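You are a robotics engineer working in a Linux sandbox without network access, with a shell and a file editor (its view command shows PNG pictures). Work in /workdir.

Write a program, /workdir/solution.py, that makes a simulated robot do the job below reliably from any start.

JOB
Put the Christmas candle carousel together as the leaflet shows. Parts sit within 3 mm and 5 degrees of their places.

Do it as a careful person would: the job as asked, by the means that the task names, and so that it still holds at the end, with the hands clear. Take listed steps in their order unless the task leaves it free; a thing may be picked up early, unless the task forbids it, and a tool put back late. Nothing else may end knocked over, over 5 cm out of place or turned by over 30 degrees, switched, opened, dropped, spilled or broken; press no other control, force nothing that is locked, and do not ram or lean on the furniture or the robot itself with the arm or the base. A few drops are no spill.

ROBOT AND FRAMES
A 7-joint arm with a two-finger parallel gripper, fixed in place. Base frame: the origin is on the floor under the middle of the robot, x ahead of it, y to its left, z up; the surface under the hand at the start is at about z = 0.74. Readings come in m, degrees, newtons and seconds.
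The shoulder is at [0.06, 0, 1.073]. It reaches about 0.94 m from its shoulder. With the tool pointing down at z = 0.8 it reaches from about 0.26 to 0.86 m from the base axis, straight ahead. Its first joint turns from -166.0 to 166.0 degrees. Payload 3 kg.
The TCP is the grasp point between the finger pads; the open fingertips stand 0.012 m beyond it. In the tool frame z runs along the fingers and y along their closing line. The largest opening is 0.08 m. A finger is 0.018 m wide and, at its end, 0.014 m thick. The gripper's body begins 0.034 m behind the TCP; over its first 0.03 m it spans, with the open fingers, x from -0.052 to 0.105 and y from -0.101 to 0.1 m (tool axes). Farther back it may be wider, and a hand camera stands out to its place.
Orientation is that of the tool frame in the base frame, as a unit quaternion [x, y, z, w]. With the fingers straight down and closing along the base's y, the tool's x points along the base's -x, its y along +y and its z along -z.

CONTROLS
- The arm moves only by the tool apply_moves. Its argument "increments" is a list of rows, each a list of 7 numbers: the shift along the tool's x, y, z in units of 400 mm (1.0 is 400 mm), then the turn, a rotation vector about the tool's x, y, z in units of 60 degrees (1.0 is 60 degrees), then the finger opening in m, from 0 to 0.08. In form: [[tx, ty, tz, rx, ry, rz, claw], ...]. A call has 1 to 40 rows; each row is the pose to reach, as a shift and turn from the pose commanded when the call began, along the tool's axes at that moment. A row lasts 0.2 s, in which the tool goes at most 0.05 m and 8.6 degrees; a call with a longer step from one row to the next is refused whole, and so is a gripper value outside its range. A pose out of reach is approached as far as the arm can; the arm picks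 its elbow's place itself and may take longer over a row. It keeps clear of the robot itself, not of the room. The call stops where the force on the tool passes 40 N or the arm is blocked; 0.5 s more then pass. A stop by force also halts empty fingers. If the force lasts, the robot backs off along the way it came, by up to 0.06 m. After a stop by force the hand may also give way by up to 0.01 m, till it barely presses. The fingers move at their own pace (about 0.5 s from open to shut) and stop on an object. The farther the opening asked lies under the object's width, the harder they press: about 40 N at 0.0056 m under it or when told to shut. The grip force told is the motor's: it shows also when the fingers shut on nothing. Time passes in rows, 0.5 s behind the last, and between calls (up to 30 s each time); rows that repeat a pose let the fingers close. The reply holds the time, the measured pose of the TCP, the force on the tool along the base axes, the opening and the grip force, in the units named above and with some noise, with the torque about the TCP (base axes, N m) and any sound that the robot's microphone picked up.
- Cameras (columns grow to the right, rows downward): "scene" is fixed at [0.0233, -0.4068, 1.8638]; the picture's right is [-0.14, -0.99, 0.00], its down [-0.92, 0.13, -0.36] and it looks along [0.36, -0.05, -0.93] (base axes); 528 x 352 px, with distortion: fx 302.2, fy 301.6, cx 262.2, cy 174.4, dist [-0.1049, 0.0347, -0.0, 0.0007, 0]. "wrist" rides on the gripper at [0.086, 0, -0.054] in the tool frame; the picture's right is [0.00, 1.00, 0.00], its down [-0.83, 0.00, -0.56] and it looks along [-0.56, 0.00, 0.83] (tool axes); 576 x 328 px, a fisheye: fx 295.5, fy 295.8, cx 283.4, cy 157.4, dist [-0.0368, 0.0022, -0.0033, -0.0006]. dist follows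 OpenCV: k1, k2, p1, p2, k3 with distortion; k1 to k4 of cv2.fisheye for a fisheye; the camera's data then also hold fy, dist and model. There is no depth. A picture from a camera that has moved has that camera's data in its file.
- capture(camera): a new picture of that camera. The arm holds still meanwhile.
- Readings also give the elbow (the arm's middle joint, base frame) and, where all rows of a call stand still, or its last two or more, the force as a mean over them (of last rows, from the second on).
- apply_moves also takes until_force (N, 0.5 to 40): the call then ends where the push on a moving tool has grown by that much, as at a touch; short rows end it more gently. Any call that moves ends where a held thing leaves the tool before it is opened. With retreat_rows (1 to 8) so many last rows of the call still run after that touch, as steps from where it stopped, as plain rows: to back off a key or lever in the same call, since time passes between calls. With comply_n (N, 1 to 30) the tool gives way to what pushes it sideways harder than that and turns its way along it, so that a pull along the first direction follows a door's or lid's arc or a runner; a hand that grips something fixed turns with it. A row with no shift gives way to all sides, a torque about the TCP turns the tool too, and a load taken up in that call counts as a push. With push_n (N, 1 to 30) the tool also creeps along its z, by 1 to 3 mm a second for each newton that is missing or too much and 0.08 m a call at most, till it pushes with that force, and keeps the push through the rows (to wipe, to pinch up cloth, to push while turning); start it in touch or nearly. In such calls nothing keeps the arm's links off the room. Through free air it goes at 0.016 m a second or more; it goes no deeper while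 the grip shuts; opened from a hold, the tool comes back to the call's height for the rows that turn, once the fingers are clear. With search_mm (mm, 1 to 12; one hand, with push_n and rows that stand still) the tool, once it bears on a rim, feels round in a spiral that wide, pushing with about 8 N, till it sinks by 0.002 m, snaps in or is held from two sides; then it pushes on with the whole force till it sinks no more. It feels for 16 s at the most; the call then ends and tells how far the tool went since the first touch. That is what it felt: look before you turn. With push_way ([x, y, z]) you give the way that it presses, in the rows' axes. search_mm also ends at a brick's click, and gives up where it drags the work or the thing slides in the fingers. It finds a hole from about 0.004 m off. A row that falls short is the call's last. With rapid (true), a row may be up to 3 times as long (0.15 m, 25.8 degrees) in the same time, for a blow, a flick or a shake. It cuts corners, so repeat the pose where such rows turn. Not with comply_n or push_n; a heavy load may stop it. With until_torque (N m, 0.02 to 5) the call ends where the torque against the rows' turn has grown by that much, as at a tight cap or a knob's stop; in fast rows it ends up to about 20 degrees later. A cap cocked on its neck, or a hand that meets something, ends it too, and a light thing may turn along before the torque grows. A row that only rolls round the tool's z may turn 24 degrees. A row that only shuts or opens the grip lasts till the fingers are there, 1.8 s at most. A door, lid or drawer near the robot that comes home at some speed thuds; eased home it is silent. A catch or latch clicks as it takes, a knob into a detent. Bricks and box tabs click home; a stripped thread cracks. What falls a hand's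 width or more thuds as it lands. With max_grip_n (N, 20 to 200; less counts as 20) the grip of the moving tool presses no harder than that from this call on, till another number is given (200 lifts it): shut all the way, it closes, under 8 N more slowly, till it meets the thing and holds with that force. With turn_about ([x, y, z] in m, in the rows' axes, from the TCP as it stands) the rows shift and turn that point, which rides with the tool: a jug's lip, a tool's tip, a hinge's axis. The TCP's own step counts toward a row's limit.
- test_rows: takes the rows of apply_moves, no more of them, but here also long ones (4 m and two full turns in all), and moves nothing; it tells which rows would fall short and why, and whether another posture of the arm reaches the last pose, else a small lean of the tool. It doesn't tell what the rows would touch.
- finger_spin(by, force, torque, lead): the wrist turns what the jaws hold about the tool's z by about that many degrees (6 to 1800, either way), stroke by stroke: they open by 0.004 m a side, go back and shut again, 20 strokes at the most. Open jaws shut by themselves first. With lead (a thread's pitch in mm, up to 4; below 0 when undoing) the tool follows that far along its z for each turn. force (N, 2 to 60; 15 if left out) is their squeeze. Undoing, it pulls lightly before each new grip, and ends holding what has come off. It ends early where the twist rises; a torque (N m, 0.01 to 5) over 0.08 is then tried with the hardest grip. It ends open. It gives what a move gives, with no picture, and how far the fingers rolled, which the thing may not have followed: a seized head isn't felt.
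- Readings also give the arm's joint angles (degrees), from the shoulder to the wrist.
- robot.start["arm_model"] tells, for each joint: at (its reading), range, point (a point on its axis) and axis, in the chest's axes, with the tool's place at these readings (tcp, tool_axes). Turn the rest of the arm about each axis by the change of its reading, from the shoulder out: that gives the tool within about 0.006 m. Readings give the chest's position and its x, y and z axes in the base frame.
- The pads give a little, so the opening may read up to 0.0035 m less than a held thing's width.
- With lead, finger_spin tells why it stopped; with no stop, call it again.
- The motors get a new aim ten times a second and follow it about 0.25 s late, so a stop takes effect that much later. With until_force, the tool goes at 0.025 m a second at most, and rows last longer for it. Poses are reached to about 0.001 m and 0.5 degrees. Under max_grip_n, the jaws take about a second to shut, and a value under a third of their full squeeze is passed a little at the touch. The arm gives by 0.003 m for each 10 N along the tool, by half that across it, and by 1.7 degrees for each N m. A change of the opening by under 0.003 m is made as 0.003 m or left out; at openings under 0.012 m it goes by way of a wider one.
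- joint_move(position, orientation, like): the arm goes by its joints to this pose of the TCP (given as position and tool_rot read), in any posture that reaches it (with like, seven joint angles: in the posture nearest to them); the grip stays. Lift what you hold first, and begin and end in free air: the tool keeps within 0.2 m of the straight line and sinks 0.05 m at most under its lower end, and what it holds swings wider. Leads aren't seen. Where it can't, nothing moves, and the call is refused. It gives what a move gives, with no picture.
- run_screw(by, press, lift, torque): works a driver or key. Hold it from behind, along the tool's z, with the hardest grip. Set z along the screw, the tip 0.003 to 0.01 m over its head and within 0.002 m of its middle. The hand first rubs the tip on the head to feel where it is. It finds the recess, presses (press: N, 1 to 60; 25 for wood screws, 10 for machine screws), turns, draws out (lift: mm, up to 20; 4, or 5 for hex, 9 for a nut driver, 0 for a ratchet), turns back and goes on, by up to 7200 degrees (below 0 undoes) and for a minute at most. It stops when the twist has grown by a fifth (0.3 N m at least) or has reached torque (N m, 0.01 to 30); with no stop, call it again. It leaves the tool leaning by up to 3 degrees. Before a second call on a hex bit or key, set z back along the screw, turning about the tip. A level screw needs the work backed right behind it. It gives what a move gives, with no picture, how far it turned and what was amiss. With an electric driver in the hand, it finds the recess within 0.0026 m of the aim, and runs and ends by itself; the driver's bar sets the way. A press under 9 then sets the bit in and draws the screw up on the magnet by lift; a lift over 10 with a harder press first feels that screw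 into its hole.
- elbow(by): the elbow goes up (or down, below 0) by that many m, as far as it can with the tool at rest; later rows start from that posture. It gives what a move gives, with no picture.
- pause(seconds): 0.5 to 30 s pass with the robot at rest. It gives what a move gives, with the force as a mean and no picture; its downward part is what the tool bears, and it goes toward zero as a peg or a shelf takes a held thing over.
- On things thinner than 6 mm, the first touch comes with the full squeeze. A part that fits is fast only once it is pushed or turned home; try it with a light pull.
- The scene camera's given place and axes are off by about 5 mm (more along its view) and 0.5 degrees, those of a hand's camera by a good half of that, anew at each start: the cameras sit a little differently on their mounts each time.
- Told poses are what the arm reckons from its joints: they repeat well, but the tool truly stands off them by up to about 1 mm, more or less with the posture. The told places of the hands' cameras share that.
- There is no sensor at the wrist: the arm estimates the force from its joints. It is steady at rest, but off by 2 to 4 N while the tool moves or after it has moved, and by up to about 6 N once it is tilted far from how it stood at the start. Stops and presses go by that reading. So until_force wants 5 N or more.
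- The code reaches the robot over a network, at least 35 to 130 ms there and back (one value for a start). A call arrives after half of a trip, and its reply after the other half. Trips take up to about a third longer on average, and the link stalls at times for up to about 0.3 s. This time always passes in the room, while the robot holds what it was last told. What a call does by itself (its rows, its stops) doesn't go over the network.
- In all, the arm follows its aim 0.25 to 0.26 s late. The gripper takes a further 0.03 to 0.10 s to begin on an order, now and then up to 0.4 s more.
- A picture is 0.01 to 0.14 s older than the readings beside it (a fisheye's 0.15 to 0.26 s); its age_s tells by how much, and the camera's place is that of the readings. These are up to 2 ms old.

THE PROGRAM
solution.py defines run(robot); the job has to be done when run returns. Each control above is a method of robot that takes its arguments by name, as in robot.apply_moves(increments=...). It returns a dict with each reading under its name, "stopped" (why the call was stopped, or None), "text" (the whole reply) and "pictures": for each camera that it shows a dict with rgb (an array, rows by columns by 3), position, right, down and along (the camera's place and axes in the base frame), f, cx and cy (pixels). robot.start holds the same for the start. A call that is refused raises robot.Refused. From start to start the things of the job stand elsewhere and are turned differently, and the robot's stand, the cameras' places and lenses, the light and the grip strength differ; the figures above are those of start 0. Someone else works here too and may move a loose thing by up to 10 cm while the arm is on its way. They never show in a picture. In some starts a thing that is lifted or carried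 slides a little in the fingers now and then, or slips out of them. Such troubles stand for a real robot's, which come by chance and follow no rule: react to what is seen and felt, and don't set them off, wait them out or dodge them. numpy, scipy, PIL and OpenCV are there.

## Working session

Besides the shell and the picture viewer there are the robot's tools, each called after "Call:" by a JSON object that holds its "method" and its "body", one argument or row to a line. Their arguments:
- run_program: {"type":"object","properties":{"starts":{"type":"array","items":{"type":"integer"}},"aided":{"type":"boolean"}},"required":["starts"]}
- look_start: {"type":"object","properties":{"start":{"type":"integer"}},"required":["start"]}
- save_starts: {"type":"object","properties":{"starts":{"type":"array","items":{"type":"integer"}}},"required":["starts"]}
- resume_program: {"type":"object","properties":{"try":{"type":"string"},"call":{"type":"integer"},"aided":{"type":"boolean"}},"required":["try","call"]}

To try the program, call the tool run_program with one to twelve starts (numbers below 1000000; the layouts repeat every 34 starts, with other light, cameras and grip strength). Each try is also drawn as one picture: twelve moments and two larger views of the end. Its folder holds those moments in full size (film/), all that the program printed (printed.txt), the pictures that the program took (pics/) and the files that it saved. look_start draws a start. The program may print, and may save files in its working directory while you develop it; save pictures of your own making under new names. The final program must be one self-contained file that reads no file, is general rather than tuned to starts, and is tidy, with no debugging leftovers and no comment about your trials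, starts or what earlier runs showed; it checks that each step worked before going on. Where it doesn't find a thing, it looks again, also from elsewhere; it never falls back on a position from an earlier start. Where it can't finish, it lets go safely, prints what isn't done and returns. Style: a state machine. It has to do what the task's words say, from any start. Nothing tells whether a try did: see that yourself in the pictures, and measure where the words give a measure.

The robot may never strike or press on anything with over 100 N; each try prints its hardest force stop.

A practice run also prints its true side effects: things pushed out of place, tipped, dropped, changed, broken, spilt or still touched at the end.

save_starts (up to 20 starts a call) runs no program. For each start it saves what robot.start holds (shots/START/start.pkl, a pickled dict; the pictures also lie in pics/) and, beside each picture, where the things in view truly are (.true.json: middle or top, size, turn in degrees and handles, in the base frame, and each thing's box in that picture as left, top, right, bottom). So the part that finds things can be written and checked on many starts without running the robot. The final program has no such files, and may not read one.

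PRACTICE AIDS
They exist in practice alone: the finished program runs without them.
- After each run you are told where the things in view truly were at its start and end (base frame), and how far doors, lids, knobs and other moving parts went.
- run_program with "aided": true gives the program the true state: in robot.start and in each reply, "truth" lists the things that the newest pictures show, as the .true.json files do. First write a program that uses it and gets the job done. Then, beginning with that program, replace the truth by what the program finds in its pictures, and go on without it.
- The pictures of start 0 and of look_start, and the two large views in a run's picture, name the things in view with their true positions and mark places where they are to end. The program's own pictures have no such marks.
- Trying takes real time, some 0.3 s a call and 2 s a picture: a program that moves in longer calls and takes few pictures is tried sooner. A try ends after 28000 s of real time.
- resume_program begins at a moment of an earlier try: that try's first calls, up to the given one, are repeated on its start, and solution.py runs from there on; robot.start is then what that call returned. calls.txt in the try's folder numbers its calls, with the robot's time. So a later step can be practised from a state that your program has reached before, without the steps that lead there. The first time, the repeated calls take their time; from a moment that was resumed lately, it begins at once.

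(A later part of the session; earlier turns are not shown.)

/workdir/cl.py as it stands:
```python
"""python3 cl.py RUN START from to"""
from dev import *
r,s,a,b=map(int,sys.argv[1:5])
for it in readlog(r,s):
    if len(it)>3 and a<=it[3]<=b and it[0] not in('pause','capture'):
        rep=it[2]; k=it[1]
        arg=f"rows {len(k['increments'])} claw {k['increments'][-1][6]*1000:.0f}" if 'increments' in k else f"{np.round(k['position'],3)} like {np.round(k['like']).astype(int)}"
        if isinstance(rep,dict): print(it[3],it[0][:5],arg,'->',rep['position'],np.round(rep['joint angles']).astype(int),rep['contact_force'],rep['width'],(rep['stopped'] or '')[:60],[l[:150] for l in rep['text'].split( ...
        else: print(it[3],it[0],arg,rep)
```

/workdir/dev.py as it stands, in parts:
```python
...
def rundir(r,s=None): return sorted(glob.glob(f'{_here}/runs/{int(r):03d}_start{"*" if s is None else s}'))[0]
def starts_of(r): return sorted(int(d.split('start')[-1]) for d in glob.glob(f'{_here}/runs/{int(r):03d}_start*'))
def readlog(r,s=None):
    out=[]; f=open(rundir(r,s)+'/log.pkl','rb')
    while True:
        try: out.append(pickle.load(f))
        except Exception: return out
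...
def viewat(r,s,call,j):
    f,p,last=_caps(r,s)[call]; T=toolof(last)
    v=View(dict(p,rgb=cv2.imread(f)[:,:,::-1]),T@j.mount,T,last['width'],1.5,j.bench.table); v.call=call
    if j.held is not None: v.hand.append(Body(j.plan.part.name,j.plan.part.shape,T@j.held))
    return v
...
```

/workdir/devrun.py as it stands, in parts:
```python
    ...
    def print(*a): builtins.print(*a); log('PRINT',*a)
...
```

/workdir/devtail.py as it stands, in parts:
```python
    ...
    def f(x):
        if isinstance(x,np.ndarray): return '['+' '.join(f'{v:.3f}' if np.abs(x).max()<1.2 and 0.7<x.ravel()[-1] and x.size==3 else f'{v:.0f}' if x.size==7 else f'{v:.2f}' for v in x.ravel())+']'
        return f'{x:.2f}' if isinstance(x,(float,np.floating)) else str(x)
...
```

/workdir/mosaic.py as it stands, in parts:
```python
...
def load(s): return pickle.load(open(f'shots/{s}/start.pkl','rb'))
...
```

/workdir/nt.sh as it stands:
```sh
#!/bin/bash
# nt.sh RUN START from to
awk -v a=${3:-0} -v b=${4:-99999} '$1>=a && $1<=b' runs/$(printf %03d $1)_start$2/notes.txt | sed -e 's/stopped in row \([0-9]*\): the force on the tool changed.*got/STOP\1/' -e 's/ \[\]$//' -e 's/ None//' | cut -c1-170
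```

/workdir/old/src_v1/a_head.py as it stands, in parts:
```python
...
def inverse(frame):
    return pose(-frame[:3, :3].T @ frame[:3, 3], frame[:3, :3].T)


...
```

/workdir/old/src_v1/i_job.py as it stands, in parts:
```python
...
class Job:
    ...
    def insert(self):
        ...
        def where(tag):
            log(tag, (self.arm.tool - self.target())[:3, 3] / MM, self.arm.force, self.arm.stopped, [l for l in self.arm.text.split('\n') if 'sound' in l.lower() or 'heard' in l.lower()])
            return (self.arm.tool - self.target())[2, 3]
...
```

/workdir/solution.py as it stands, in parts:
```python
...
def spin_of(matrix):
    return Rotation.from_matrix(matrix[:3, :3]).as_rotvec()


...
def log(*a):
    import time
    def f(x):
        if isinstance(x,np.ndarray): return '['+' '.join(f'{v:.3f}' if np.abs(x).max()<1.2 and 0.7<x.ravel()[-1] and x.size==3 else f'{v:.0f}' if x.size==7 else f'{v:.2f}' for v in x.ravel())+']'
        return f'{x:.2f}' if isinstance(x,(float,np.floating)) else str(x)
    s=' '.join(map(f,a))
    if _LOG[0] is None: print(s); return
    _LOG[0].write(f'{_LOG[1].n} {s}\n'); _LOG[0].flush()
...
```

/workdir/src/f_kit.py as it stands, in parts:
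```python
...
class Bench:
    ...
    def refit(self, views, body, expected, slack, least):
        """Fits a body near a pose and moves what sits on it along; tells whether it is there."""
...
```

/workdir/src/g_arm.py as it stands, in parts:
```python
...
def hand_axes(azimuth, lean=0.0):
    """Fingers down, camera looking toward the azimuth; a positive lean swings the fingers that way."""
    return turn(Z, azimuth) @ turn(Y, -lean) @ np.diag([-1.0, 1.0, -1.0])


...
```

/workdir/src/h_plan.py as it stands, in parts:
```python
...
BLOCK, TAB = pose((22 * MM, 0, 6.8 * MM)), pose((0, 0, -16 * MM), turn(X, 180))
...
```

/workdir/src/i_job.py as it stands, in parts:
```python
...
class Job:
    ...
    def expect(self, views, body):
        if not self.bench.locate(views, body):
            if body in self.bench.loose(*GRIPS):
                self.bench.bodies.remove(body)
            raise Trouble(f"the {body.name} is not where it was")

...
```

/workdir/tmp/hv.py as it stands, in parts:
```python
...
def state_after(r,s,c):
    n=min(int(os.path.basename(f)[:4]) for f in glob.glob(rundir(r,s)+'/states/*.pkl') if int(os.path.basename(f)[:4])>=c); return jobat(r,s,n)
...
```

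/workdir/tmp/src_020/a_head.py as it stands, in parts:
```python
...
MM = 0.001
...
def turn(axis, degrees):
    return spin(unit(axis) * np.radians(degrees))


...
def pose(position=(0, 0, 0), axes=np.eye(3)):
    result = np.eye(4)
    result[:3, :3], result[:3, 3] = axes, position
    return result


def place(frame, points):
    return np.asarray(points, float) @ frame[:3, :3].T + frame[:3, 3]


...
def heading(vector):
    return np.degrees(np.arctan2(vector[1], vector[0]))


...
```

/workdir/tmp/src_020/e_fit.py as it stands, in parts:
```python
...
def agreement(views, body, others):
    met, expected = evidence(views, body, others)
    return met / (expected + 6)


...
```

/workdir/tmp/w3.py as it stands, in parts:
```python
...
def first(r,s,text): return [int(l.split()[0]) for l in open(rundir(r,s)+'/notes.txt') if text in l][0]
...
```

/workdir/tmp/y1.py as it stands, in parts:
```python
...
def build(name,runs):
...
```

```bash
cd /workdir && cat tmp/hv.py; cat tmp/w4.py | head -20; python3 tmp/hv.py 23 held 35:410 35:416 35:431 35:596 2>&1 | tail -3
cat > tmp/z4.py <<'E'
import sys; sys.path.insert(0,'/workdir')
from dev import *
n=0
for r in map(int,sys.argv[1:]):
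  for s in starts_of(r):
    for it in readlog(r,s):
        if it[0]=='joint_move':
            n+=1
            if not isinstance(it[2],dict): print(r,s,it[3],it[2][:80]); continue
            like=np.array(it[1]['like']); got=np.array(it[2]['joint angles'])
            if np.abs(like-got).max()>25 and it[3]>30: print(r,s,it[3],like.round().astype(int),got.round().astype(int),it[2]['position'][2])
print(n)
E
python3 tmp/z4.py 23 | tail -40
```

```text
"""hv.py RUN name start:call ... : overlay of held part (or named body) at those captures"""
import sys; sys.path.insert(0,'/workdir')
from dev import *
def state_after(r,s,c):
    n=min(int(os.path.basename(f)[:4]) for f in glob.glob(rundir(r,s)+'/states/*.pkl') if int(os.path.basename(f)[:4])>=c); return jobat(r,s,n)
if __name__=='__main__':
  r=int(sys.argv[1]); ims=[]
  for a in sys.argv[3:]:
    s,c=map(int,a.split(':')); c=max(k for k in caps(r,s) if k<=c); j=state_after(r,s,c) if sys.argv[2]=='held' else jobat(r,s,c-1); v=viewat(r,s,c,j)
    b=v.hand[-1] if sys.argv[2]=='held' else j.plan.part if sys.argv[2]=='part' else j.bench.named(sys.argv[2])[0]
    ims.append(draw(v,[b],crop='auto',size=380,others=j.bench.bodies))
  sheet(ims,3)
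import sys; sys.path.insert(0,'/workdir'); sys.path.insert(0,'/workdir/tmp')
from hv import *
def episodes(r,name):
    for s in starts_of(r):
        cur=None
        for l in open(rundir(r,s)+'/notes.txt'):
            w=l.split()
            if w[1]=='PLAN': cur=dict(s=s,name=w[2],plan=l,holds=[],bad=False,lower=[])
            elif cur and w[1]=='hold': cur['holds'].append((int(w[0]),[np.array(x.split(),float) for x in re.findall(r'\[([^\]]*)\]',l)]))
            elif cur and w[1]=='lower': cur['lower'].append(np.array(re.findall(r'\[([^\]]*)\]',l)[0].split(),float))
            elif cur and w[1]=='PRINT': cur['bad']=True
            elif cur and w[1]=='SEATED' and cur['name']==name and 'None' not in cur['plan']: cur['pokes']=int(w[4]); yield cur
if __name__=='__main__':
  ims=[]
  for name in ('singer','snowman'):
    n=0
    for r in (16,17):
      for e in episodes(r,name):
        tot=sum(h[1][3] for h in e['holds'][:3]); 
        if name=='singer': print(r,e['s'],e['pokes'],tot.round(1),[h[1][2][0] for h in e['holds'][:3]],e['lower'][-1][2])
23 26 670 [   9    0   45  105    0   75 -130] [  43    0   11  105    0   75 -130] 1.1617
23 26 671 [ -17    0   87  105    0   75 -129] [  50    0   20  105    0   75 -128] 1.1623
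23 26 687 [-19   0  79 105   0  75 -81] [-49   0 109 105   0  75 -81] 1.1614
23 26 688 [  8   0  39 105   0  75 -45] [-52   1 100 105  -1  75 -45] 1.1614
23 26 689 [ 36   0   0 105   0  75  -9] [-56   1  92 105  -1  75  -8] 1.1624
23 31 687 [   2    0   35  105    0   75 -132] [  39    0   -2  105    0   75 -132] 1.1625
23 31 688 [ -34    0   73  105    0   75 -137] [  40    0   -1  105    0   75 -137] 1.1627
23 31 689 [ -70    0  111  105    0   75 -142] [  41    0    1  105    0   75 -142] 1.1628
23 43 561 [-64  -1  29 132  13  40 -12] [-38  -1   4 132  12  41 -12] 1.0111
23 43 764 [-60   0  -1 127 -13  46  64] [-19  -1 -42 127 -14  46  64] 1.0379
981
```

View /workdir/tmp/a.png

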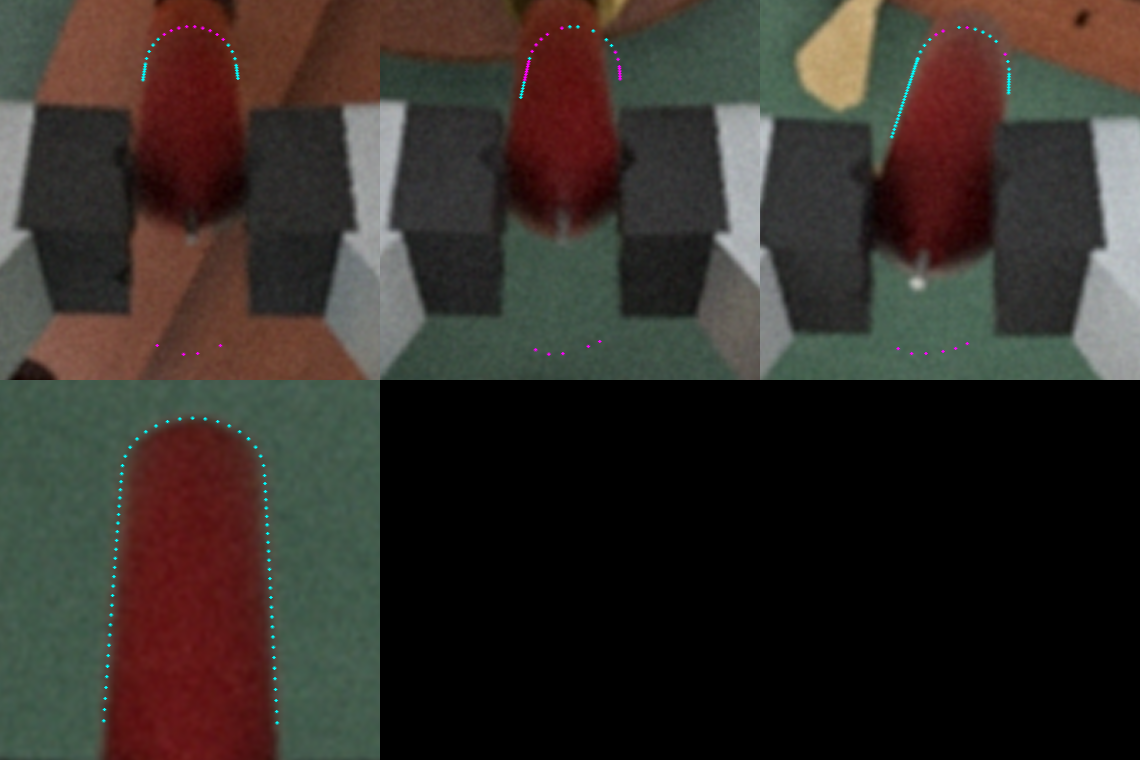

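```bash
cd /workdir && cat > tmp/z5.py <<'E'
import sys; sys.path.insert(0,'/workdir')
from dev import *
for r in map(int,sys.argv[1:]):
  for s in starts_of(r):
    for l in open(rundir(r,s)+'/notes.txt'):
        w=l.split()
        if len(w)<2: continue
        if w[1]=='PLAN': name=w[2]; k=0; lean=re.search(r'lean (\S+) roll (\S+)',l); lean=lean.groups() if lean else ''
        if w[1]=='hold':
            h=[np.array(x.split(),float) for x in re.findall(r'\[([^\]]*)\]',l)]; k+=1
            if (np.linalg.norm(h[0])>3.2 or max(h[2][:4])<0.45) and k<4: print(r,s,w[0],name,k,h[0].round(1),h[1].round(1),h[2][:4],w[-1])
        if 'left the fingers' in l: print(r,s,l.strip())
E
python3 tmp/z5.py 16 17 20 23 | cut -c1-130
```

```text
16 6 384 candle 2 [ 2.1  0.3 -1. ] [ 0.3  0.  -0.1] [0.35 0.38 0.37 0.43] 13.90
16 7 131 singer 1 [-2.3  0.3  2.8] [ 1.1 -0.  -0.9] [0.44 0.53 0.52 0.51] 17.00
16 10 389 candle 3 [-0.1 -0.2 -0.1] [-0.3 -0.   0.1] [0.42 0.44 0.44 0.43] 13.70
16 10 447 candle 3 [0. 0. 0.] [ 0. -0.  0.] [0.33 0.32 0.33 0.36] 13.70
16 11 127 snowman 1 [ 0.3 -0.1 -0.1] [ 0.4  0.  -0.3] [0.34 0.44 0.44 0.44] 18.60
16 12 207 PRINT recover: the post has left the fingers
16 12 404 PRINT recover: the candle has left the fingers
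16 12 427 candle 1 [3.4 0.4 2.8] [ 0.5 -8.5 -0.1] [0.45 0.61 0.58 0.74] 13.70
16 12 432 candle 2 [ 1.5  0.  -2.8] [-0.3  0.   0. ] [0.59 0.67 0.64 0.71] 13.70
16 14 136 snowman 1 [-0.  0. -0.] [ 0.  0. -0.] [0.4  0.35 0.42 0.42] 18.60
16 14 442 candle 1 [-1.  -0.3 -0.2] [-0.3 -0.  -0.2] [0.23 0.39 0.39 0.39] 13.80
16 14 450 candle 3 [-0. -0. -0.] [-0.  0.  0.] [0.38 0.39 0.36 0.43] 13.50
17 0 223 singer 2 [-1.3  0.   3. ] [ 0.1 -0.  -0.1] [0.44 0.49 0.44 0.49] 16.30
17 0 574 candle 1 [ 1.6 -0.2  1.8] [-0.  0. -0.] [0.2  0.23 0.23 0.33] 12.50
17 0 579 candle 2 [-8.8  0.1  9. ] [-0.1 -0.  -0.1] [0.37 0.39 0.51 0.28] 12.50
17 2 439 candle 1 [ 0.1  0.2 -0.7] [-0.2  0.  -0.1] [0.22 0.38 0.33 0.39] 14.00
17 2 448 candle 3 [0. 0. 0.] [-0.  0.  0.] [0.33 0.32 0.32 0.34] 14.00
17 7 70 snowman 1 [ 4.4  0.  -4.6] [ 0.3  0.  -0.3] [0.2  0.45 0.84 0.83] 16.60
17 7 267 post 1 [ 4.2  0.1 14.3] [ 0.  -0.8  0. ] [0.43 0.49 0.47 0.74] 16.10
17 7 272 PRINT align: the post has left the fingers
17 7 500 candle 1 [-2.4 -0.1 -2.2] [ 0.3 -0.  -0.1] [0.54 0.89 0.89 0.91] 13.70
17 7 736 PRINT recover: the vane has left the fingers
17 9 332 candle 3 [ 0. -0. -0.] [ 0.  0. -0.] [0.41 0.41 0.4  0.44] 14.00
17 12 426 candle 3 [ 0.1 -0.1  0.2] [-0.4 -0.   0.1] [0.36 0.39 0.39 0.4 ] 14.00
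17 16 440 candle 1 [-0.3 -0.7 -0.6] [-0.4  0.  -0.2] [0.2  0.29 0.3  0.32] 13.70
17 16 448 candle 3 [ 0.  0. -0.] [-0. -0.  0.] [0.2  0.19 0.22 0.27] 13.70
17 16 764 PRINT recover: the vane has left the fingers
17 16 787 vane 1 [ 0. -0. -0.] [-0. -0.  0.] [0.36 0.38 0.4  0.4 ] 9.20
17 20 548 PRINT recover: the candle has left the fingers
17 20 837 PRINT recover: the vane has left the fingers
17 28 451 candle 3 [ 6.   0.1 -2.5] [ 0.  -5.3  0. ] [0.43 0.47 0.46 0.6 ] 13.80
17 28 734 PRINT recover: the vane has left the fingers
20 5 633 vane 1 [-3.9  0.7 -1.8] [4.5 7.8 0.4] [0.28 0.7  0.73 0.87] 11.00
20 8 379 candle 1 [-0.7  0.4 -0. ] [ 0.1 -0.   0. ] [0.3  0.38 0.4  0.38] 13.80
20 8 388 candle 3 [-0.6 -0.   0.3] [ 0. -0.  0.] [0.33 0.35 0.37 0.37] 13.80
20 9 331 candle 3 [ 0. -0.  0.] [-0. -0.  0.] [0.38 0.4  0.4  0.42] 14.00
20 19 440 candle 1 [-1.3 -0.1  0.3] [ 0.5 -0.   0.3] [0.26 0.43 0.43 0.42] 13.80
20 19 448 candle 3 [0. 0. 0.] [-0. -0.  0.] [0.41 0.41 0.4  0.42] 13.80
20 21 601 vane 3 [ 0.8 -0.2  0.1] [ 0.1 -1.7  0.6] [0.36 0.38 0.4  0.4 ] 11.20
20 21 605 vane 1 [ 0.1 -0.2 -0.2] [-0.8 -0.2 -0.6] [0.27 0.33 0.38 0.34] 11.20
20 25 614 PRINT recover: the vane has left the fingers
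23 22 357 candle 3 [ 0. -0.  0.] [ 0. -0.  0.] [0.37 0.38 0.39 0.36] 14.00
23 24 41 turntable 1 [ 1.8  0.5 32.3] [-0.3  0.   0.4] [0.2  0.18 0.71 0.71] 6.80
23 24 254 PRINT recover: the post has left the fingers
23 29 424 candle 1 [-0.7  0.7 -0.3] [ 0.2 -0.   0.2] [0.28 0.38 0.4  0.43] 13.80
23 29 430 candle 2 [-0.1 -0.4 -0. ] [-0.2 -0.  -0.1] [0.28 0.37 0.42 0.4 ] 13.80
23 29 433 candle 3 [-0. -0.  0.] [-0.  0.  0.] [0.35 0.33 0.41 0.3 ] 13.80
23 35 410 candle 1 [ 0.4  0.1 -0.3] [0.7 0.  0.4] [0.28 0.37 0.37 0.39] 12.10
23 35 438 candle 2 [ 0. -0.  0.] [-0. -0. -0.] [0.39 0.39 0.42 0.37] 12.40
23 35 531 candle 2 [-2.6 -0.6 -3.5] [-0.3 -0.  -0.3] [0.2  0.46 0.51 0.47] 12.40
23 35 743 PRINT recover: the vane has left the fingers
23 35 886 vane 1 [-1.2  0.5 -3.3] [-0.5 -0.1 -1.2] [0.49 0.6  0.68 0.67] 11.30
23 43 699 vane 1 [ 0.5 -0.2  0.4] [-0.5 -2.   0.6] [0.29 0.41 0.36 0.38] 9.10
23 55 427 candle 1 [-7.7 -0.6  3.2] [-0.4 -0.  -0.2] [0.2  0.34 0.45 0.37] 13.90
```

```bash
cd /workdir && cat > tmp/z6.py <<'E'
"""episodes with many pokes"""
import sys; sys.path.insert(0,'/workdir')
from dev import *
r=int(sys.argv[1]); least=int(sys.argv[2])
for s in starts_of(r):
    for l in open(rundir(r,s)+'/notes.txt'):
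        w=l.split()
        if len(w)<2: continue
        if w[1]=='PLAN': ep=[]; plan=re.search(r'lean \S+ roll \S+',l).group(); c0=w[0]; tot=np.zeros(6); qs=[]
        if w[1]=='hold':
            h=[np.array(x.split(),float) for x in re.findall(r'\[([^\]]*)\]',l)]; tot+=np.r_[h[0],h[1]]; qs.append(max(h[2][:4])); op=w[-1]
        if w[1]=='lower' and w[2]=='6':
            if not ep: first=tot.copy(); c1=w[0]
            ep.append(' '.join(f'{float(x):.1f}' for x in re.findall(r'\[([^\]]*)\]',l)[0].split()))
        if w[1]=='SEATED' and int(w[4])>=least: print(s,c0,c1,w[2],plan,op,'first',first.round(1),'last',tot.round(1),'q',np.round(np.mean(qs),2),'\n     ',' | '.join(ep))
E
python3 tmp/z6.py 23 2
```

```text
24 86 95 snowman lean 40.24 roll 0.00 17.50 first [ 0.4 -0.2 -0.3  0.9 -0.  -0.4] last [ 0.4 -0.2 -0.3  0.9 -0.  -0.4] q 0.65 
      0.0 0.4 10.4 | 0.0 -0.1 10.4 | 1.4 0.4 10.4 | -0.3 0.5 10.4 | 2.0 -0.2 1.2
26 579 602 vane lean -0.00 roll 19.00 11.50 first [-0.9  0.5 -0.8 -0.7 -0.4 -0.9] last [-0.9  0.4 -0.8 -0.2 -0.2 -0.5] q 0.84 
      0.8 0.5 12.6 | 1.3 0.0 12.7 | 1.1 1.3 12.0 | 1.3 -0.8 11.9 | 0.9 1.6 8.2
26 667 699 vane lean -0.00 roll 19.00 11.50 first [-0.9 -0.  -1.1 -0.8  0.1 -0.1] last [-1.4 -0.1 -1.8 -0.   4.4  0.4] q 0.79 
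      0.8 0.9 13.5 | 1.0 0.3 13.2 | 1.7 1.2 11.7 | 0.4 0.0 13.1 | 1.5 1.6 7.7
27 478 501 vane lean -0.00 roll 19.00 11.20 first [-0.9 -0.1 -0.7 -0.7  1.3  0.4] last [-0.2 -0.2 -1.  -0.6  1.8  0.9] q 0.84 
      1.0 1.3 13.4 | 1.1 0.6 14.2 | -0.1 0.9 7.8
29 554 578 vane lean 9.99 roll 14.00 11.10 first [-1.4  0.7 -0.  -1.9  2.  -0.4] last [-1.3  0.7 -0.2 -1.3  2.2 -0.3] q 0.81 
      0.7 1.0 14.7 | 0.4 -0.0 14.8 | -0.1 0.5 7.5
30 574 597 vane lean -0.00 roll 14.00 11.10 first [-1.1  0.2 -0.4 -0.8 -0.1 -0.7] last [-0.6  0.2 -0.6 -0.9 -0.1 -0.4] q 0.8 
      -0.1 0.7 12.9 | 0.3 0.5 13.2 | 0.0 1.3 8.1
31 592 617 vane lean -0.00 roll 19.00 11.60 first [-0.9  0.4  0.2 -0.3  0.6 -0.6] last [-0.9  0.4  0.2 -0.3  0.6 -0.6] q 0.7 
      0.5 0.4 12.7 | 0.1 0.8 12.6 | -0.2 1.4 11.9 | -0.0 -0.7 12.6 | -0.0 1.3 7.9
32 479 502 vane lean -0.00 roll 14.00 11.20 first [-0.7 -0.   0.3 -0.4  2.   0.5] last [-0.7 -0.   0.3 -0.4  2.   0.5] q 0.79 
      1.0 0.8 13.9 | 0.6 0.8 14.5 | -0.1 0.7 8.1
32 611 634 vane lean 9.99 roll 14.00 11.50 first [-1.3  0.2  0.2 -0.6  2.1 -0.3] last [-2.4  0.5  1.5 -0.6  1.4 -0.9] q 0.8 
      0.7 -0.5 14.6 | 0.7 -0.4 14.7 | 0.3 0.6 14.2 | 1.4 -1.2 14.8 | 0.6 1.3 13.2 | 1.6 -1.8 13.1 | -0.2 -0.1 13.2 | 1.7 0.5 13.5 | -0.1 3.3 7.7
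35 100 125 singer lean 39.95 roll 0.00 16.30 first [ 0.7  0.1  0.7 -0.2  0.   0.1] last [ 0.7  0.1  0.7 -0.2  0.   0.1] q 0.66 
      0.4 0.5 10.4 | 0.2 0.6 10.3 | -0.2 1.0 1.2
35 751 774 vane lean -0.00 roll 19.00 11.10 first [-0.7 -0.2 -1.7 -1.8  0.   0.2] last [-1.2 -0.  -1.5 -1.3  1.5 -0.3] q 0.78 
      0.6 0.6 13.4 | 0.8 0.8 14.6 | 0.2 0.6 14.2 | 0.9 1.6 14.3 | -1.3 -0.4 8.1
35 811 835 vane lean -0.00 roll 25.00 11.20 first [ 0.5 -0.1 -2.2  1.2 -1.6  0.6] last [ 0.6 -0.  -2.2  1.  -1.5  0.3] q 0.77 
      0.1 0.8 11.9 | 0.3 0.3 13.5 | 0.1 0.3 12.9 | -0.5 1.1 12.2 | 1.6 0.1 8.0
43 400 424 candle lean -0.00 roll 0.00 13.70 first [-1.6  0.7 -0.6  1.5 -0.   0. ] last [-1.   0.7 -1.   1.5  0.   0. ] q 0.67 
      -0.9 -0.4 12.9 | -0.9 -0.3 13.0 | -0.9 -0.3 7.2
```

```bash
cd /workdir/tmp && cat > y4.py <<'E'
from y1 import *
name=sys.argv[1]; tip=(0,0,-0.0161) if name=='vane' else (0,0,0)
for runs in eval(sys.argv[2]):
    data=build(name,runs); pickle.dump(data,open(f'{name}{runs[-1]}.pk','wb')); rows=[]
    for e in data:
        roll=float(re.search(r'roll (\S+)',e['plan']).group(1)) if 'roll' in e['plan'] else -1
        for n,ev in enumerate(x for x in e['ev'] if x[0]=='poke'):
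            _,c,t0,t1,seat,held,ok,depth=ev; up=turn(Z,heading(t0[:3,1])-90); m=place(seat,np.array(tip)+depth*Z)
            rows.append((n,ok,roll,*((place(t0@held,tip)-m)@up/MM)[:2],*((place(t0@e['nominal'],tip)-m)@up/MM)[:2]))
    rows=np.array(rows,float); f=rows[:,0]==0; ok=rows[:,1]>0
    print(runs,'first',(ok&f).sum(),f.sum(),'by roll',{int(r):f"{(ok&f&(rows[:,2]==r)).sum()}/{(f&(rows[:,2]==r)).sum()}" for r in np.unique(rows[:,2])})
    for k,lab in ((3,'est dx'),(4,'est dy'),(5,'nom dx'),(6,'nom dy')):
        b=np.round(rows[:,k]/0.4).astype(int); print('  ',lab,' '.join(f'{v*0.4:.1f}:{(ok&(b==v)).sum()}/{(b==v).sum()}' for v in np.unique(b)))
    for lab,m in (('rack',rows[:,2]==0),('lying',rows[:,2]>0)):
        if (f&m).any(): print('  ',lab,'nom-est',(rows[f&m,5:7]-rows[f&m,3:5]).mean(0).round(2),(rows[f&m,5:7]-rows[f&m,3:5]).std(0).round(2))
E
python3 y4.py vane "[(20,),(23,)]"
```

```text
(20,) first 56 66 by roll {0: '16/17', 14: '25/32', 19: '10/12', 25: '4/4', 30: '1/1'}
   est dx -3.2:0/1 -2.4:0/2 -1.2:0/4 -0.8:5/8 -0.4:12/18 0.0:30/37 0.4:12/17 0.8:3/7 1.2:0/1 1.6:1/2 2.0:0/1 2.8:0/2 3.2:0/1 3.6:0/1 4.0:1/2 5.2:0/2 5.6:0/2
   est dy -2.8:0/1 -2.0:0/2 -1.2:0/1 -0.8:2/4 -0.4:15/21 0.0:31/44 0.4:15/23 0.8:1/6 1.2:0/4 1.6:0/2
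   nom dx -7.6:0/1 -6.4:0/1 -4.8:0/2 -4.4:0/3 -3.6:0/1 -3.2:0/3 -2.8:0/2 -2.4:1/1 -2.0:1/2 -1.6:2/3 -1.2:0/5 -0.8:3/9 -0.4:13/14 0.0:11/16 0.4:10/12 0.8:6/7 1.2:7/7 1.6:4/4 2.0:5/5 2.4:1/2 3.2:0/1 4.8:0/1 5.2:0/1 5.6:0/1 6.4:0/1 8.8:0/1 9.2:0/2
   nom dy -1.6:1/2 -1.2:3/4 -0.8:8/12 -0.4:17/23 0.0:15/22 0.4:16/21 0.8:3/7 1.2:0/4 1.6:0/4 2.0:0/2 2.4:1/2 2.8:0/5
   rack nom-est [-0.6   0.08] [0.9  0.31]
   lying nom-est [ 0.49 -0.08] [0.91 0.59]
(23,) first 58 72 by roll {0: '14/15', 14: '27/32', 19: '12/18', 25: '3/5', 30: '2/2'}
   est dx -2.0:0/1 -1.2:0/2 -0.8:4/8 -0.4:10/22 0.0:34/42 0.4:17/25 0.8:2/4 1.2:2/5 1.6:2/2 3.2:1/1
   est dy -0.8:1/4 -0.4:19/29 0.0:40/61 0.4:11/15 0.8:1/2 1.2:0/1
   nom dx -4.0:0/1 -2.4:1/1 -2.0:0/4 -1.6:2/2 -1.2:0/6 -0.8:4/10 -0.4:4/12 0.0:2/9 0.4:15/22 0.8:17/17 1.2:11/11 1.6:7/8 2.0:5/5 2.4:2/2 2.8:2/2
   nom dy -2.0:1/2 -1.2:5/9 -0.8:15/25 -0.4:20/37 0.0:20/23 0.4:5/7 0.8:6/8 1.2:0/1
   rack nom-est [-0.55  0.17] [0.89 0.23]
   lying nom-est [ 0.81 -0.39] [0.82 0.41]
```

```bash
cd /workdir/tmp && diff -q <(python3 -c "print(open('/workdir/solution.py').read())") <(python3 -c "print(open('/workdir/runs/023_start22/solution.py').read())"); cp -r ../src src_023; cat > y5.py <<'E'
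from y1 import *
from scipy.stats import norm
from scipy.optimize import minimize
tip=(0,0,-0.0161); eps=[]
for e in pickle.load(open('vane20.pk','rb'))+pickle.load(open('vane23.pk','rb')):
    roll=float(re.search(r'roll (\S+)',e['plan']).group(1)); rows=[]
    for ev in (x for x in e['ev'] if x[0]=='poke'):
        _,c,t0,t1,seat,held,ok,depth=ev; up=turn(Z,heading(t0[:3,1])-90); m=place(seat,np.array(tip)+depth*Z)
        ch=held@inverse(e['nominal']); pitch=np.degrees(spin_of(ch))[1]
        rows.append((ok,*((place(t0@held,tip)-m)@up/MM)[:2],*((place(t0@e['nominal'],tip)-m)@up/MM)[:2],pitch))
    rows=np.array(rows,float)[:5]
    if np.abs(rows[:,3]-rows[:,1]).max()<3: eps.append((roll,rows))
g=np.linspace(-3,3,41); wg=norm.pdf(g)/norm.pdf(g).sum()
def nll(p,sel):
    a,b,w,s,by=p; t=0
    for roll,r in eps:
        if not sel(roll): continue
        d=(r[:,1]+a*(r[:,3]-r[:,1])-b)[:,None]+s*g; pr=0.01+0.97*norm.cdf((w-np.abs(d))/0.35)*norm.cdf((1.3-np.abs(r[:,2]-by))/0.45)[:,None]
        t-=np.log(np.where(r[:,:1]>0,pr,1-pr).prod(0)@wg)
    return t+0.5*((w-1.3)/0.3)**2
for lab,sel in (('lying',lambda r:r>0),('all',lambda r:1)):
    r=minimize(nll,[0.3,0.5,1.3,0.5,0],args=(sel,),method='Nelder-Mead'); print(lab,r.x.round(2),round(r.fun,1))
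    r=minimize(lambda p:nll([0,*p],sel),[0.5,1.3,0.5,0],method='Nelder-Mead'); print(lab,'a=0',r.x.round(2),round(r.fun,1))
    r=minimize(lambda p:nll([0,0,*p],sel),[1.3,0.5,0],method='Nelder-Mead'); print(lab,'a=b=0',r.x.round(2),round(r.fun,1))
E
python3 y5.py
```

```text
lying [ 1.18  1.66  1.79  0.4  -0.18] 50.5
lying a=0 [ 0.64  1.73  1.12 -0.07] 82.0
lying a=b=0 [1.64 1.23 0.01] 86.2
all [ 0.6   0.91  1.81  0.85 -0.  ] 79.8
all a=0 [0.6  1.8  1.08 0.02] 92.0
all a=b=0 [1.72 1.17 0.08] 96.6
```

```bash
cd /workdir && ./nt.sh 23 24 48 76 | cut -c1-120 | grep -v "locate base"; echo;  ./nt.sh 23 31 84 106 | cut -c1-120 | grep -v "locate base"; echo; ./nt.sh 23 26 736 775 | grep -v "confirm\|locate base\|locate turn\|locate hub" | cut -c1-150; python3 cl.py 23 26 738 744
```

```text
49 hold [-0.00 -0.00 0.00] [-0.00 0.00 -0.00] [0.70 0.70 0.68 0.70 0.00] foot [0.00 -0.00 0.00] 6.50
51 lower 6 [0.11 -0.09 44.25] [-0.20 -0.10 -0.10] False
52 lower 7 [0.31 -0.59 -1.15] [-1.40 0.30 2.50] False
56 confirm turntable [0.20 0.11 -0.69] [-0.05 -0.20 -11.81] 0.77 0.82 False
56 SEATED turntable pokes 0 -56.00
56 PLAN snowman [0.775 -0.178 0.766] 2.19 seat [0.00 0.00 41.00] lean 39.95 roll 0.00 [-29 64 12 55 26 79 -121] [12 53 9
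62 locate snowman [0.08 0.55 -0.20] [0.01 -0.02 0.00] 0.90
66 locate snowman [-0.01 -0.82 0.49] [0.07 0.01 0.00] 0.82
67 grasp 18.00 [0.75 0.59 -0.51] [-0.12 0.28 0.22] [2.84 -0.73 -1.38]
70 hold [-0.20 -0.26 -0.36] [-0.45 -0.00 0.36] [0.57 0.77 0.79 0.79 0.00] foot [-0.20 0.15 -0.36] 18.00
75 locate turntable [0.10 0.17 -0.15] [0.01 -0.00 -54.14] 0.63
75 locate turntable [0.00 -0.00 0.00] [-0.00 -0.00 0.12] 0.63
75 locate turntable [0.09 -0.02 0.02] [-0.01 -0.04 76.79] 0.86
75 locate turntable [-0.01 -0.01 -0.01] [0.00 0.02 -22.34] 0.67
75 ROTOR turntable 76.77
75 hold [0.523 0.116 0.827] [0.39 0.01 -0.28] [0.27 0.59 0.57 0.64 0.00] foot [0.529 -0.222 0.821] 17.60
75 PRINT align: the snowman or its seat has turned

85 confirm turntable [-0.21 -0.78 -2.10] [0.33 0.03 -0.14] 0.77 0.77 False
85 SEATED turntable pokes 0 -53.69
85 PLAN singer [0.748 0.234 0.770] 2.20 seat [0.00 0.00 46.00] lean 39.95 roll 0.00 [3 61 11 60 27 79 -123] [26 40 10 89
91 locate singer [0.40 0.23 -0.46] [0.03 -0.06 0.00] 0.77
95 locate singer [0.07 -0.09 0.04] [0.01 0.01 0.00] 0.73
96 grasp 17.20 [-0.10 0.01 -0.31] [0.01 0.08 0.01] [1.16 1.09 -0.50]
99 hold [0.30 0.15 0.25] [0.25 -0.00 -0.21] [0.55 0.70 0.69 0.70 0.00] foot [0.29 -0.11 0.25] 17.20
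105 locate turntable [0.07 0.18 -0.34] [0.03 0.01 -56.38] 0.49
105 locate turntable [0.00 0.00 0.00] [-0.00 -0.00 2.32] 0.49
105 locate turntable [0.06 0.09 0.03] [0.01 -0.04 67.77] 0.59
105 locate turntable [-0.03 -0.06 -0.04] [-0.01 0.01 -13.77] 0.54
105 ROTOR turntable 67.71
105 hold [0.00 0.00 0.00] [0.00 0.00 0.00] [0.60 0.61 0.61 0.61 0.00] foot [0.00 0.00 0.00] 17.20
105 PRINT align: the singer or its seat has turned

736 SEATED vane pokes 4 -51.86
736 PLAN vane [0.324 0.196 0.746] 4.73 seat [22.00 0.00 13.80] lean -9.99 roll 14.00 [49 -1 -10 167 -62 28 11] [28 6 0 123 11 51 95]
741 locate vane [1.46 0.61 0.01] [-0.56 -8.21 1.43] 0.73
743 PRINT approach: STOP6
753 PLAN vane [0.325 0.196 0.746] 5.69 seat [22.00 0.00 13.80] lean -9.99 roll 19.00 [52 -1 -11 167 -65 30 16] [27 6 1 124 12 50 93]
758 locate vane [-0.02 0.23 -0.22] [0.15 -0.28 0.04] 0.74
762 locate vane [-0.59 -0.36 1.47] [-1.25 0.54 -0.83] 0.65
763 grasp 18.50 [-0.22 1.09 0.08] [-0.272 0.073 0.726] [-0.77 1.62 3.67]
763 PRINT pick: the fingers missed the vane
773 locate vane [-3.50 -0.93 -1.09] [1.28 2.02 -3.73] 0.81
773 PLAN vane [0.315 0.408 0.749] 5.66 TABLE [14.09 -5.16 17.68] lean -24.97 roll 0.00 [75 16 -17 155 6 -11 13] [5 17 -0 135 1 33 94]
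738 joint [0.331 0.212 1.02 ] like [ 51 -30  -2 157 -29  61 -21] -> [0.331, 0.2118, 1.0199] [ 49 -31   0 157 -28  60 -22] [0.5, 2.6, 0.6] 0.0215  []
739 apply rows 7 claw 22 -> [0.3003, 0.173, 0.8199] [ 38  -2   1 167 -61  28  11] [1.3, 2.0, 0.8] 0.0215  []
742 apply rows 2 claw 22 -> [0.2933, 0.1731, 0.8177] [ 40  -1   4 168 -73  32  26] [-0.9, 2.0, 1.4] 0.0215  []
743 apply rows 6 claw 22 -> [0.3167, 0.1733, 0.7635] [ 38  15   1 159 -89  30  40] [-0.7, 1.6, 2.2] 0.0215 stopped in row 6: the force on the tool changed by as much a []
```

```bash
cd /workdir/tmp && cat > y6.py <<'E'
from y1 import *
from scipy.stats import norm
from scipy.optimize import minimize
tip=(0,0,-0.0161); data=pickle.load(open('vane20.pk','rb'))+pickle.load(open('vane23.pk','rb'))
variants=eval(sys.argv[1]); out=[[] for _ in variants]; qs=[[] for _ in variants]
def measure(j,view,st,usual):
    load=view.hand[-1]; load.pose=best=view.tool@st['held']; expected=view.tool@st['prior']
    upright=pose(view.tool[:3,3],hand_axes(heading(view.tool[:3,1])-90)); quality=max(0.2,agreement([view],load,j.bench.bodies))
    for slack,tries,gain in ((usual,1,0.02),((3,0.5,3,2,6,1),3,0.15)):
        if tries>1 and quality>0.7: break
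        load.expect(expected,slack,upright); result=refit([view],load,j.bench.bodies,0.75,tries)
        if result>quality+gain:
            best,quality=load.pose,result
            if tries>1: st['prior']=inverse(view.tool)@best
    st['held']=inverse(view.tool)@best; return quality
for e in data:
    roll=float(re.search(r'roll (\S+)',e['plan']).group(1)); sts=[]; rows=[[] for _ in variants]
    for pitch,_ in variants:
        p=e['nominal']@BLOCK@pose(axes=turn(Y,pitch*(roll>10)))@inverse(BLOCK); sts.append(dict(prior=p,held=p))
    for ev in e['ev']:
        if len(rows[0])>=5: break
        if ev[0]=='look':
            j=state_after(e['r'],e['s'],ev[1]); v=viewat(e['r'],e['s'],ev[1],j)
            for k,(st,(_,usual)) in enumerate(zip(sts,variants)): qs[k].append(measure(j,v,st,usual))
        else:
            _,c,t0,t1,seat,held,ok,depth=ev; up=turn(Z,heading(t0[:3,1])-90); m=place(seat,np.array(tip)+depth*Z)
            for st,r in zip(sts,rows): r.append((ok,*((place(t0@st['held'],tip)-m)@up/MM)[:2],*((place(t0@e['nominal'],tip)-m)@up/MM)[:2]))
    for o,r in zip(out,rows): o.append((roll,np.array(r,float)))
g=np.linspace(-3,3,41); wg=norm.pdf(g)/norm.pdf(g).sum()
def nll(p,eps):
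    b,w,s,by=p; t=0
    for roll,r in eps:
        d=(r[:,1]-b)[:,None]+s*g; pr=0.01+0.97*norm.cdf((w-np.abs(d))/0.35)*norm.cdf((1.3-np.abs(r[:,2]-by))/0.45)[:,None]
        t-=np.log(np.where(r[:,:1]>0,pr,1-pr).prod(0)@wg)
    return t+0.5*((w-1.3)/0.3)**2
for v,eps,q in zip(variants,out,qs):
    r=minimize(nll,[0.5,1.3,0.5,0],args=(eps,),method='Nelder-Mead'); print(v,r.x.round(2),round(r.fun,1),'q',np.mean(q).round(3))
    for lab,sel in (('rack',lambda r:r==0),('lying',lambda r:r>0)):
        R=np.vstack([r for roll,r in eps if sel(roll)]); b=np.clip(np.round(R[:,1]/0.5),-6,6).astype(int); print('   ',lab,' '.join(f'{x*0.5:.1f}:{int(R[b==x,0].sum())}/{(b==x).sum()}' for x in np.unique(b)))
E
export OMP_NUM_THREADS=1 OPENBLAS_NUM_THREADS=1
python3 y6.py "[(0,(0.15,0.3,1.2,0.7,2,0.7)),(3,(0.15,0.3,1.2,0.7,0.4,0.7))]" > y6a.txt 2>&1 &
python3 y6.py "[(3,(0.05,0.3,1.5,0.7,0.1,0.7)),(0,(0.05,0.3,1.5,0.7,0.1,0.7))]" > y6b.txt 2>&1; wait; cat y6a.txt y6b.txt
```

```text
(0, (0.15, 0.3, 1.2, 0.7, 2, 0.7)) [ 0.28  1.87  0.92 -0.  ] 87.1 q 0.773
    rack -2.0:2/3 -1.5:1/1 -1.0:2/3 -0.5:8/8 0.0:17/17 0.5:2/2
    lying -3.0:0/7 -2.5:0/2 -2.0:1/5 -1.5:9/21 -1.0:16/25 -0.5:29/40 0.0:24/33 0.5:13/15 1.0:6/8 1.5:3/3 2.5:0/1 3.0:0/4
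(3, (0.15, 0.3, 1.2, 0.7, 0.4, 0.7)) [ 0.25  1.66  0.59 -0.  ] 67.4 q 0.776
    rack -2.5:1/1 -2.0:2/2 -1.5:2/2 -1.0:1/2 -0.5:10/11 0.0:11/11 0.5:3/3 1.0:2/2
    lying -3.0:0/9 -2.5:0/4 -2.0:0/9 -1.5:5/13 -1.0:18/39 -0.5:29/34 0.0:28/29 0.5:14/14 1.0:6/7 1.5:1/2 3.0:0/4
(3, (0.05, 0.3, 1.5, 0.7, 0.1, 0.7)) [ 0.15  1.81  0.59 -0.06] 66.3 q 0.767
    rack -2.5:1/1 -2.0:2/3 -1.5:4/4 -1.0:2/2 -0.5:11/12 0.0:7/7 0.5:3/3 1.5:2/2
    lying -3.0:0/9 -2.5:0/9 -2.0:1/10 -1.5:12/27 -1.0:21/33 -0.5:32/35 0.0:18/18 0.5:11/12 1.0:4/4 1.5:2/3 3.0:0/4
(0, (0.05, 0.3, 1.5, 0.7, 0.1, 0.7)) [ 0.93  2.03  0.91 -0.01] 84.0 q 0.749
    rack -2.5:1/1 -2.0:2/3 -1.5:4/4 -1.0:2/2 -0.5:11/12 0.0:7/7 0.5:3/3 1.5:2/2
    lying -3.0:0/6 -2.0:0/2 -1.5:0/7 -1.0:1/12 -0.5:13/22 0.0:19/31 0.5:28/35 1.0:20/20 1.5:8/9 2.0:9/9 2.5:2/3 3.0:1/8
```

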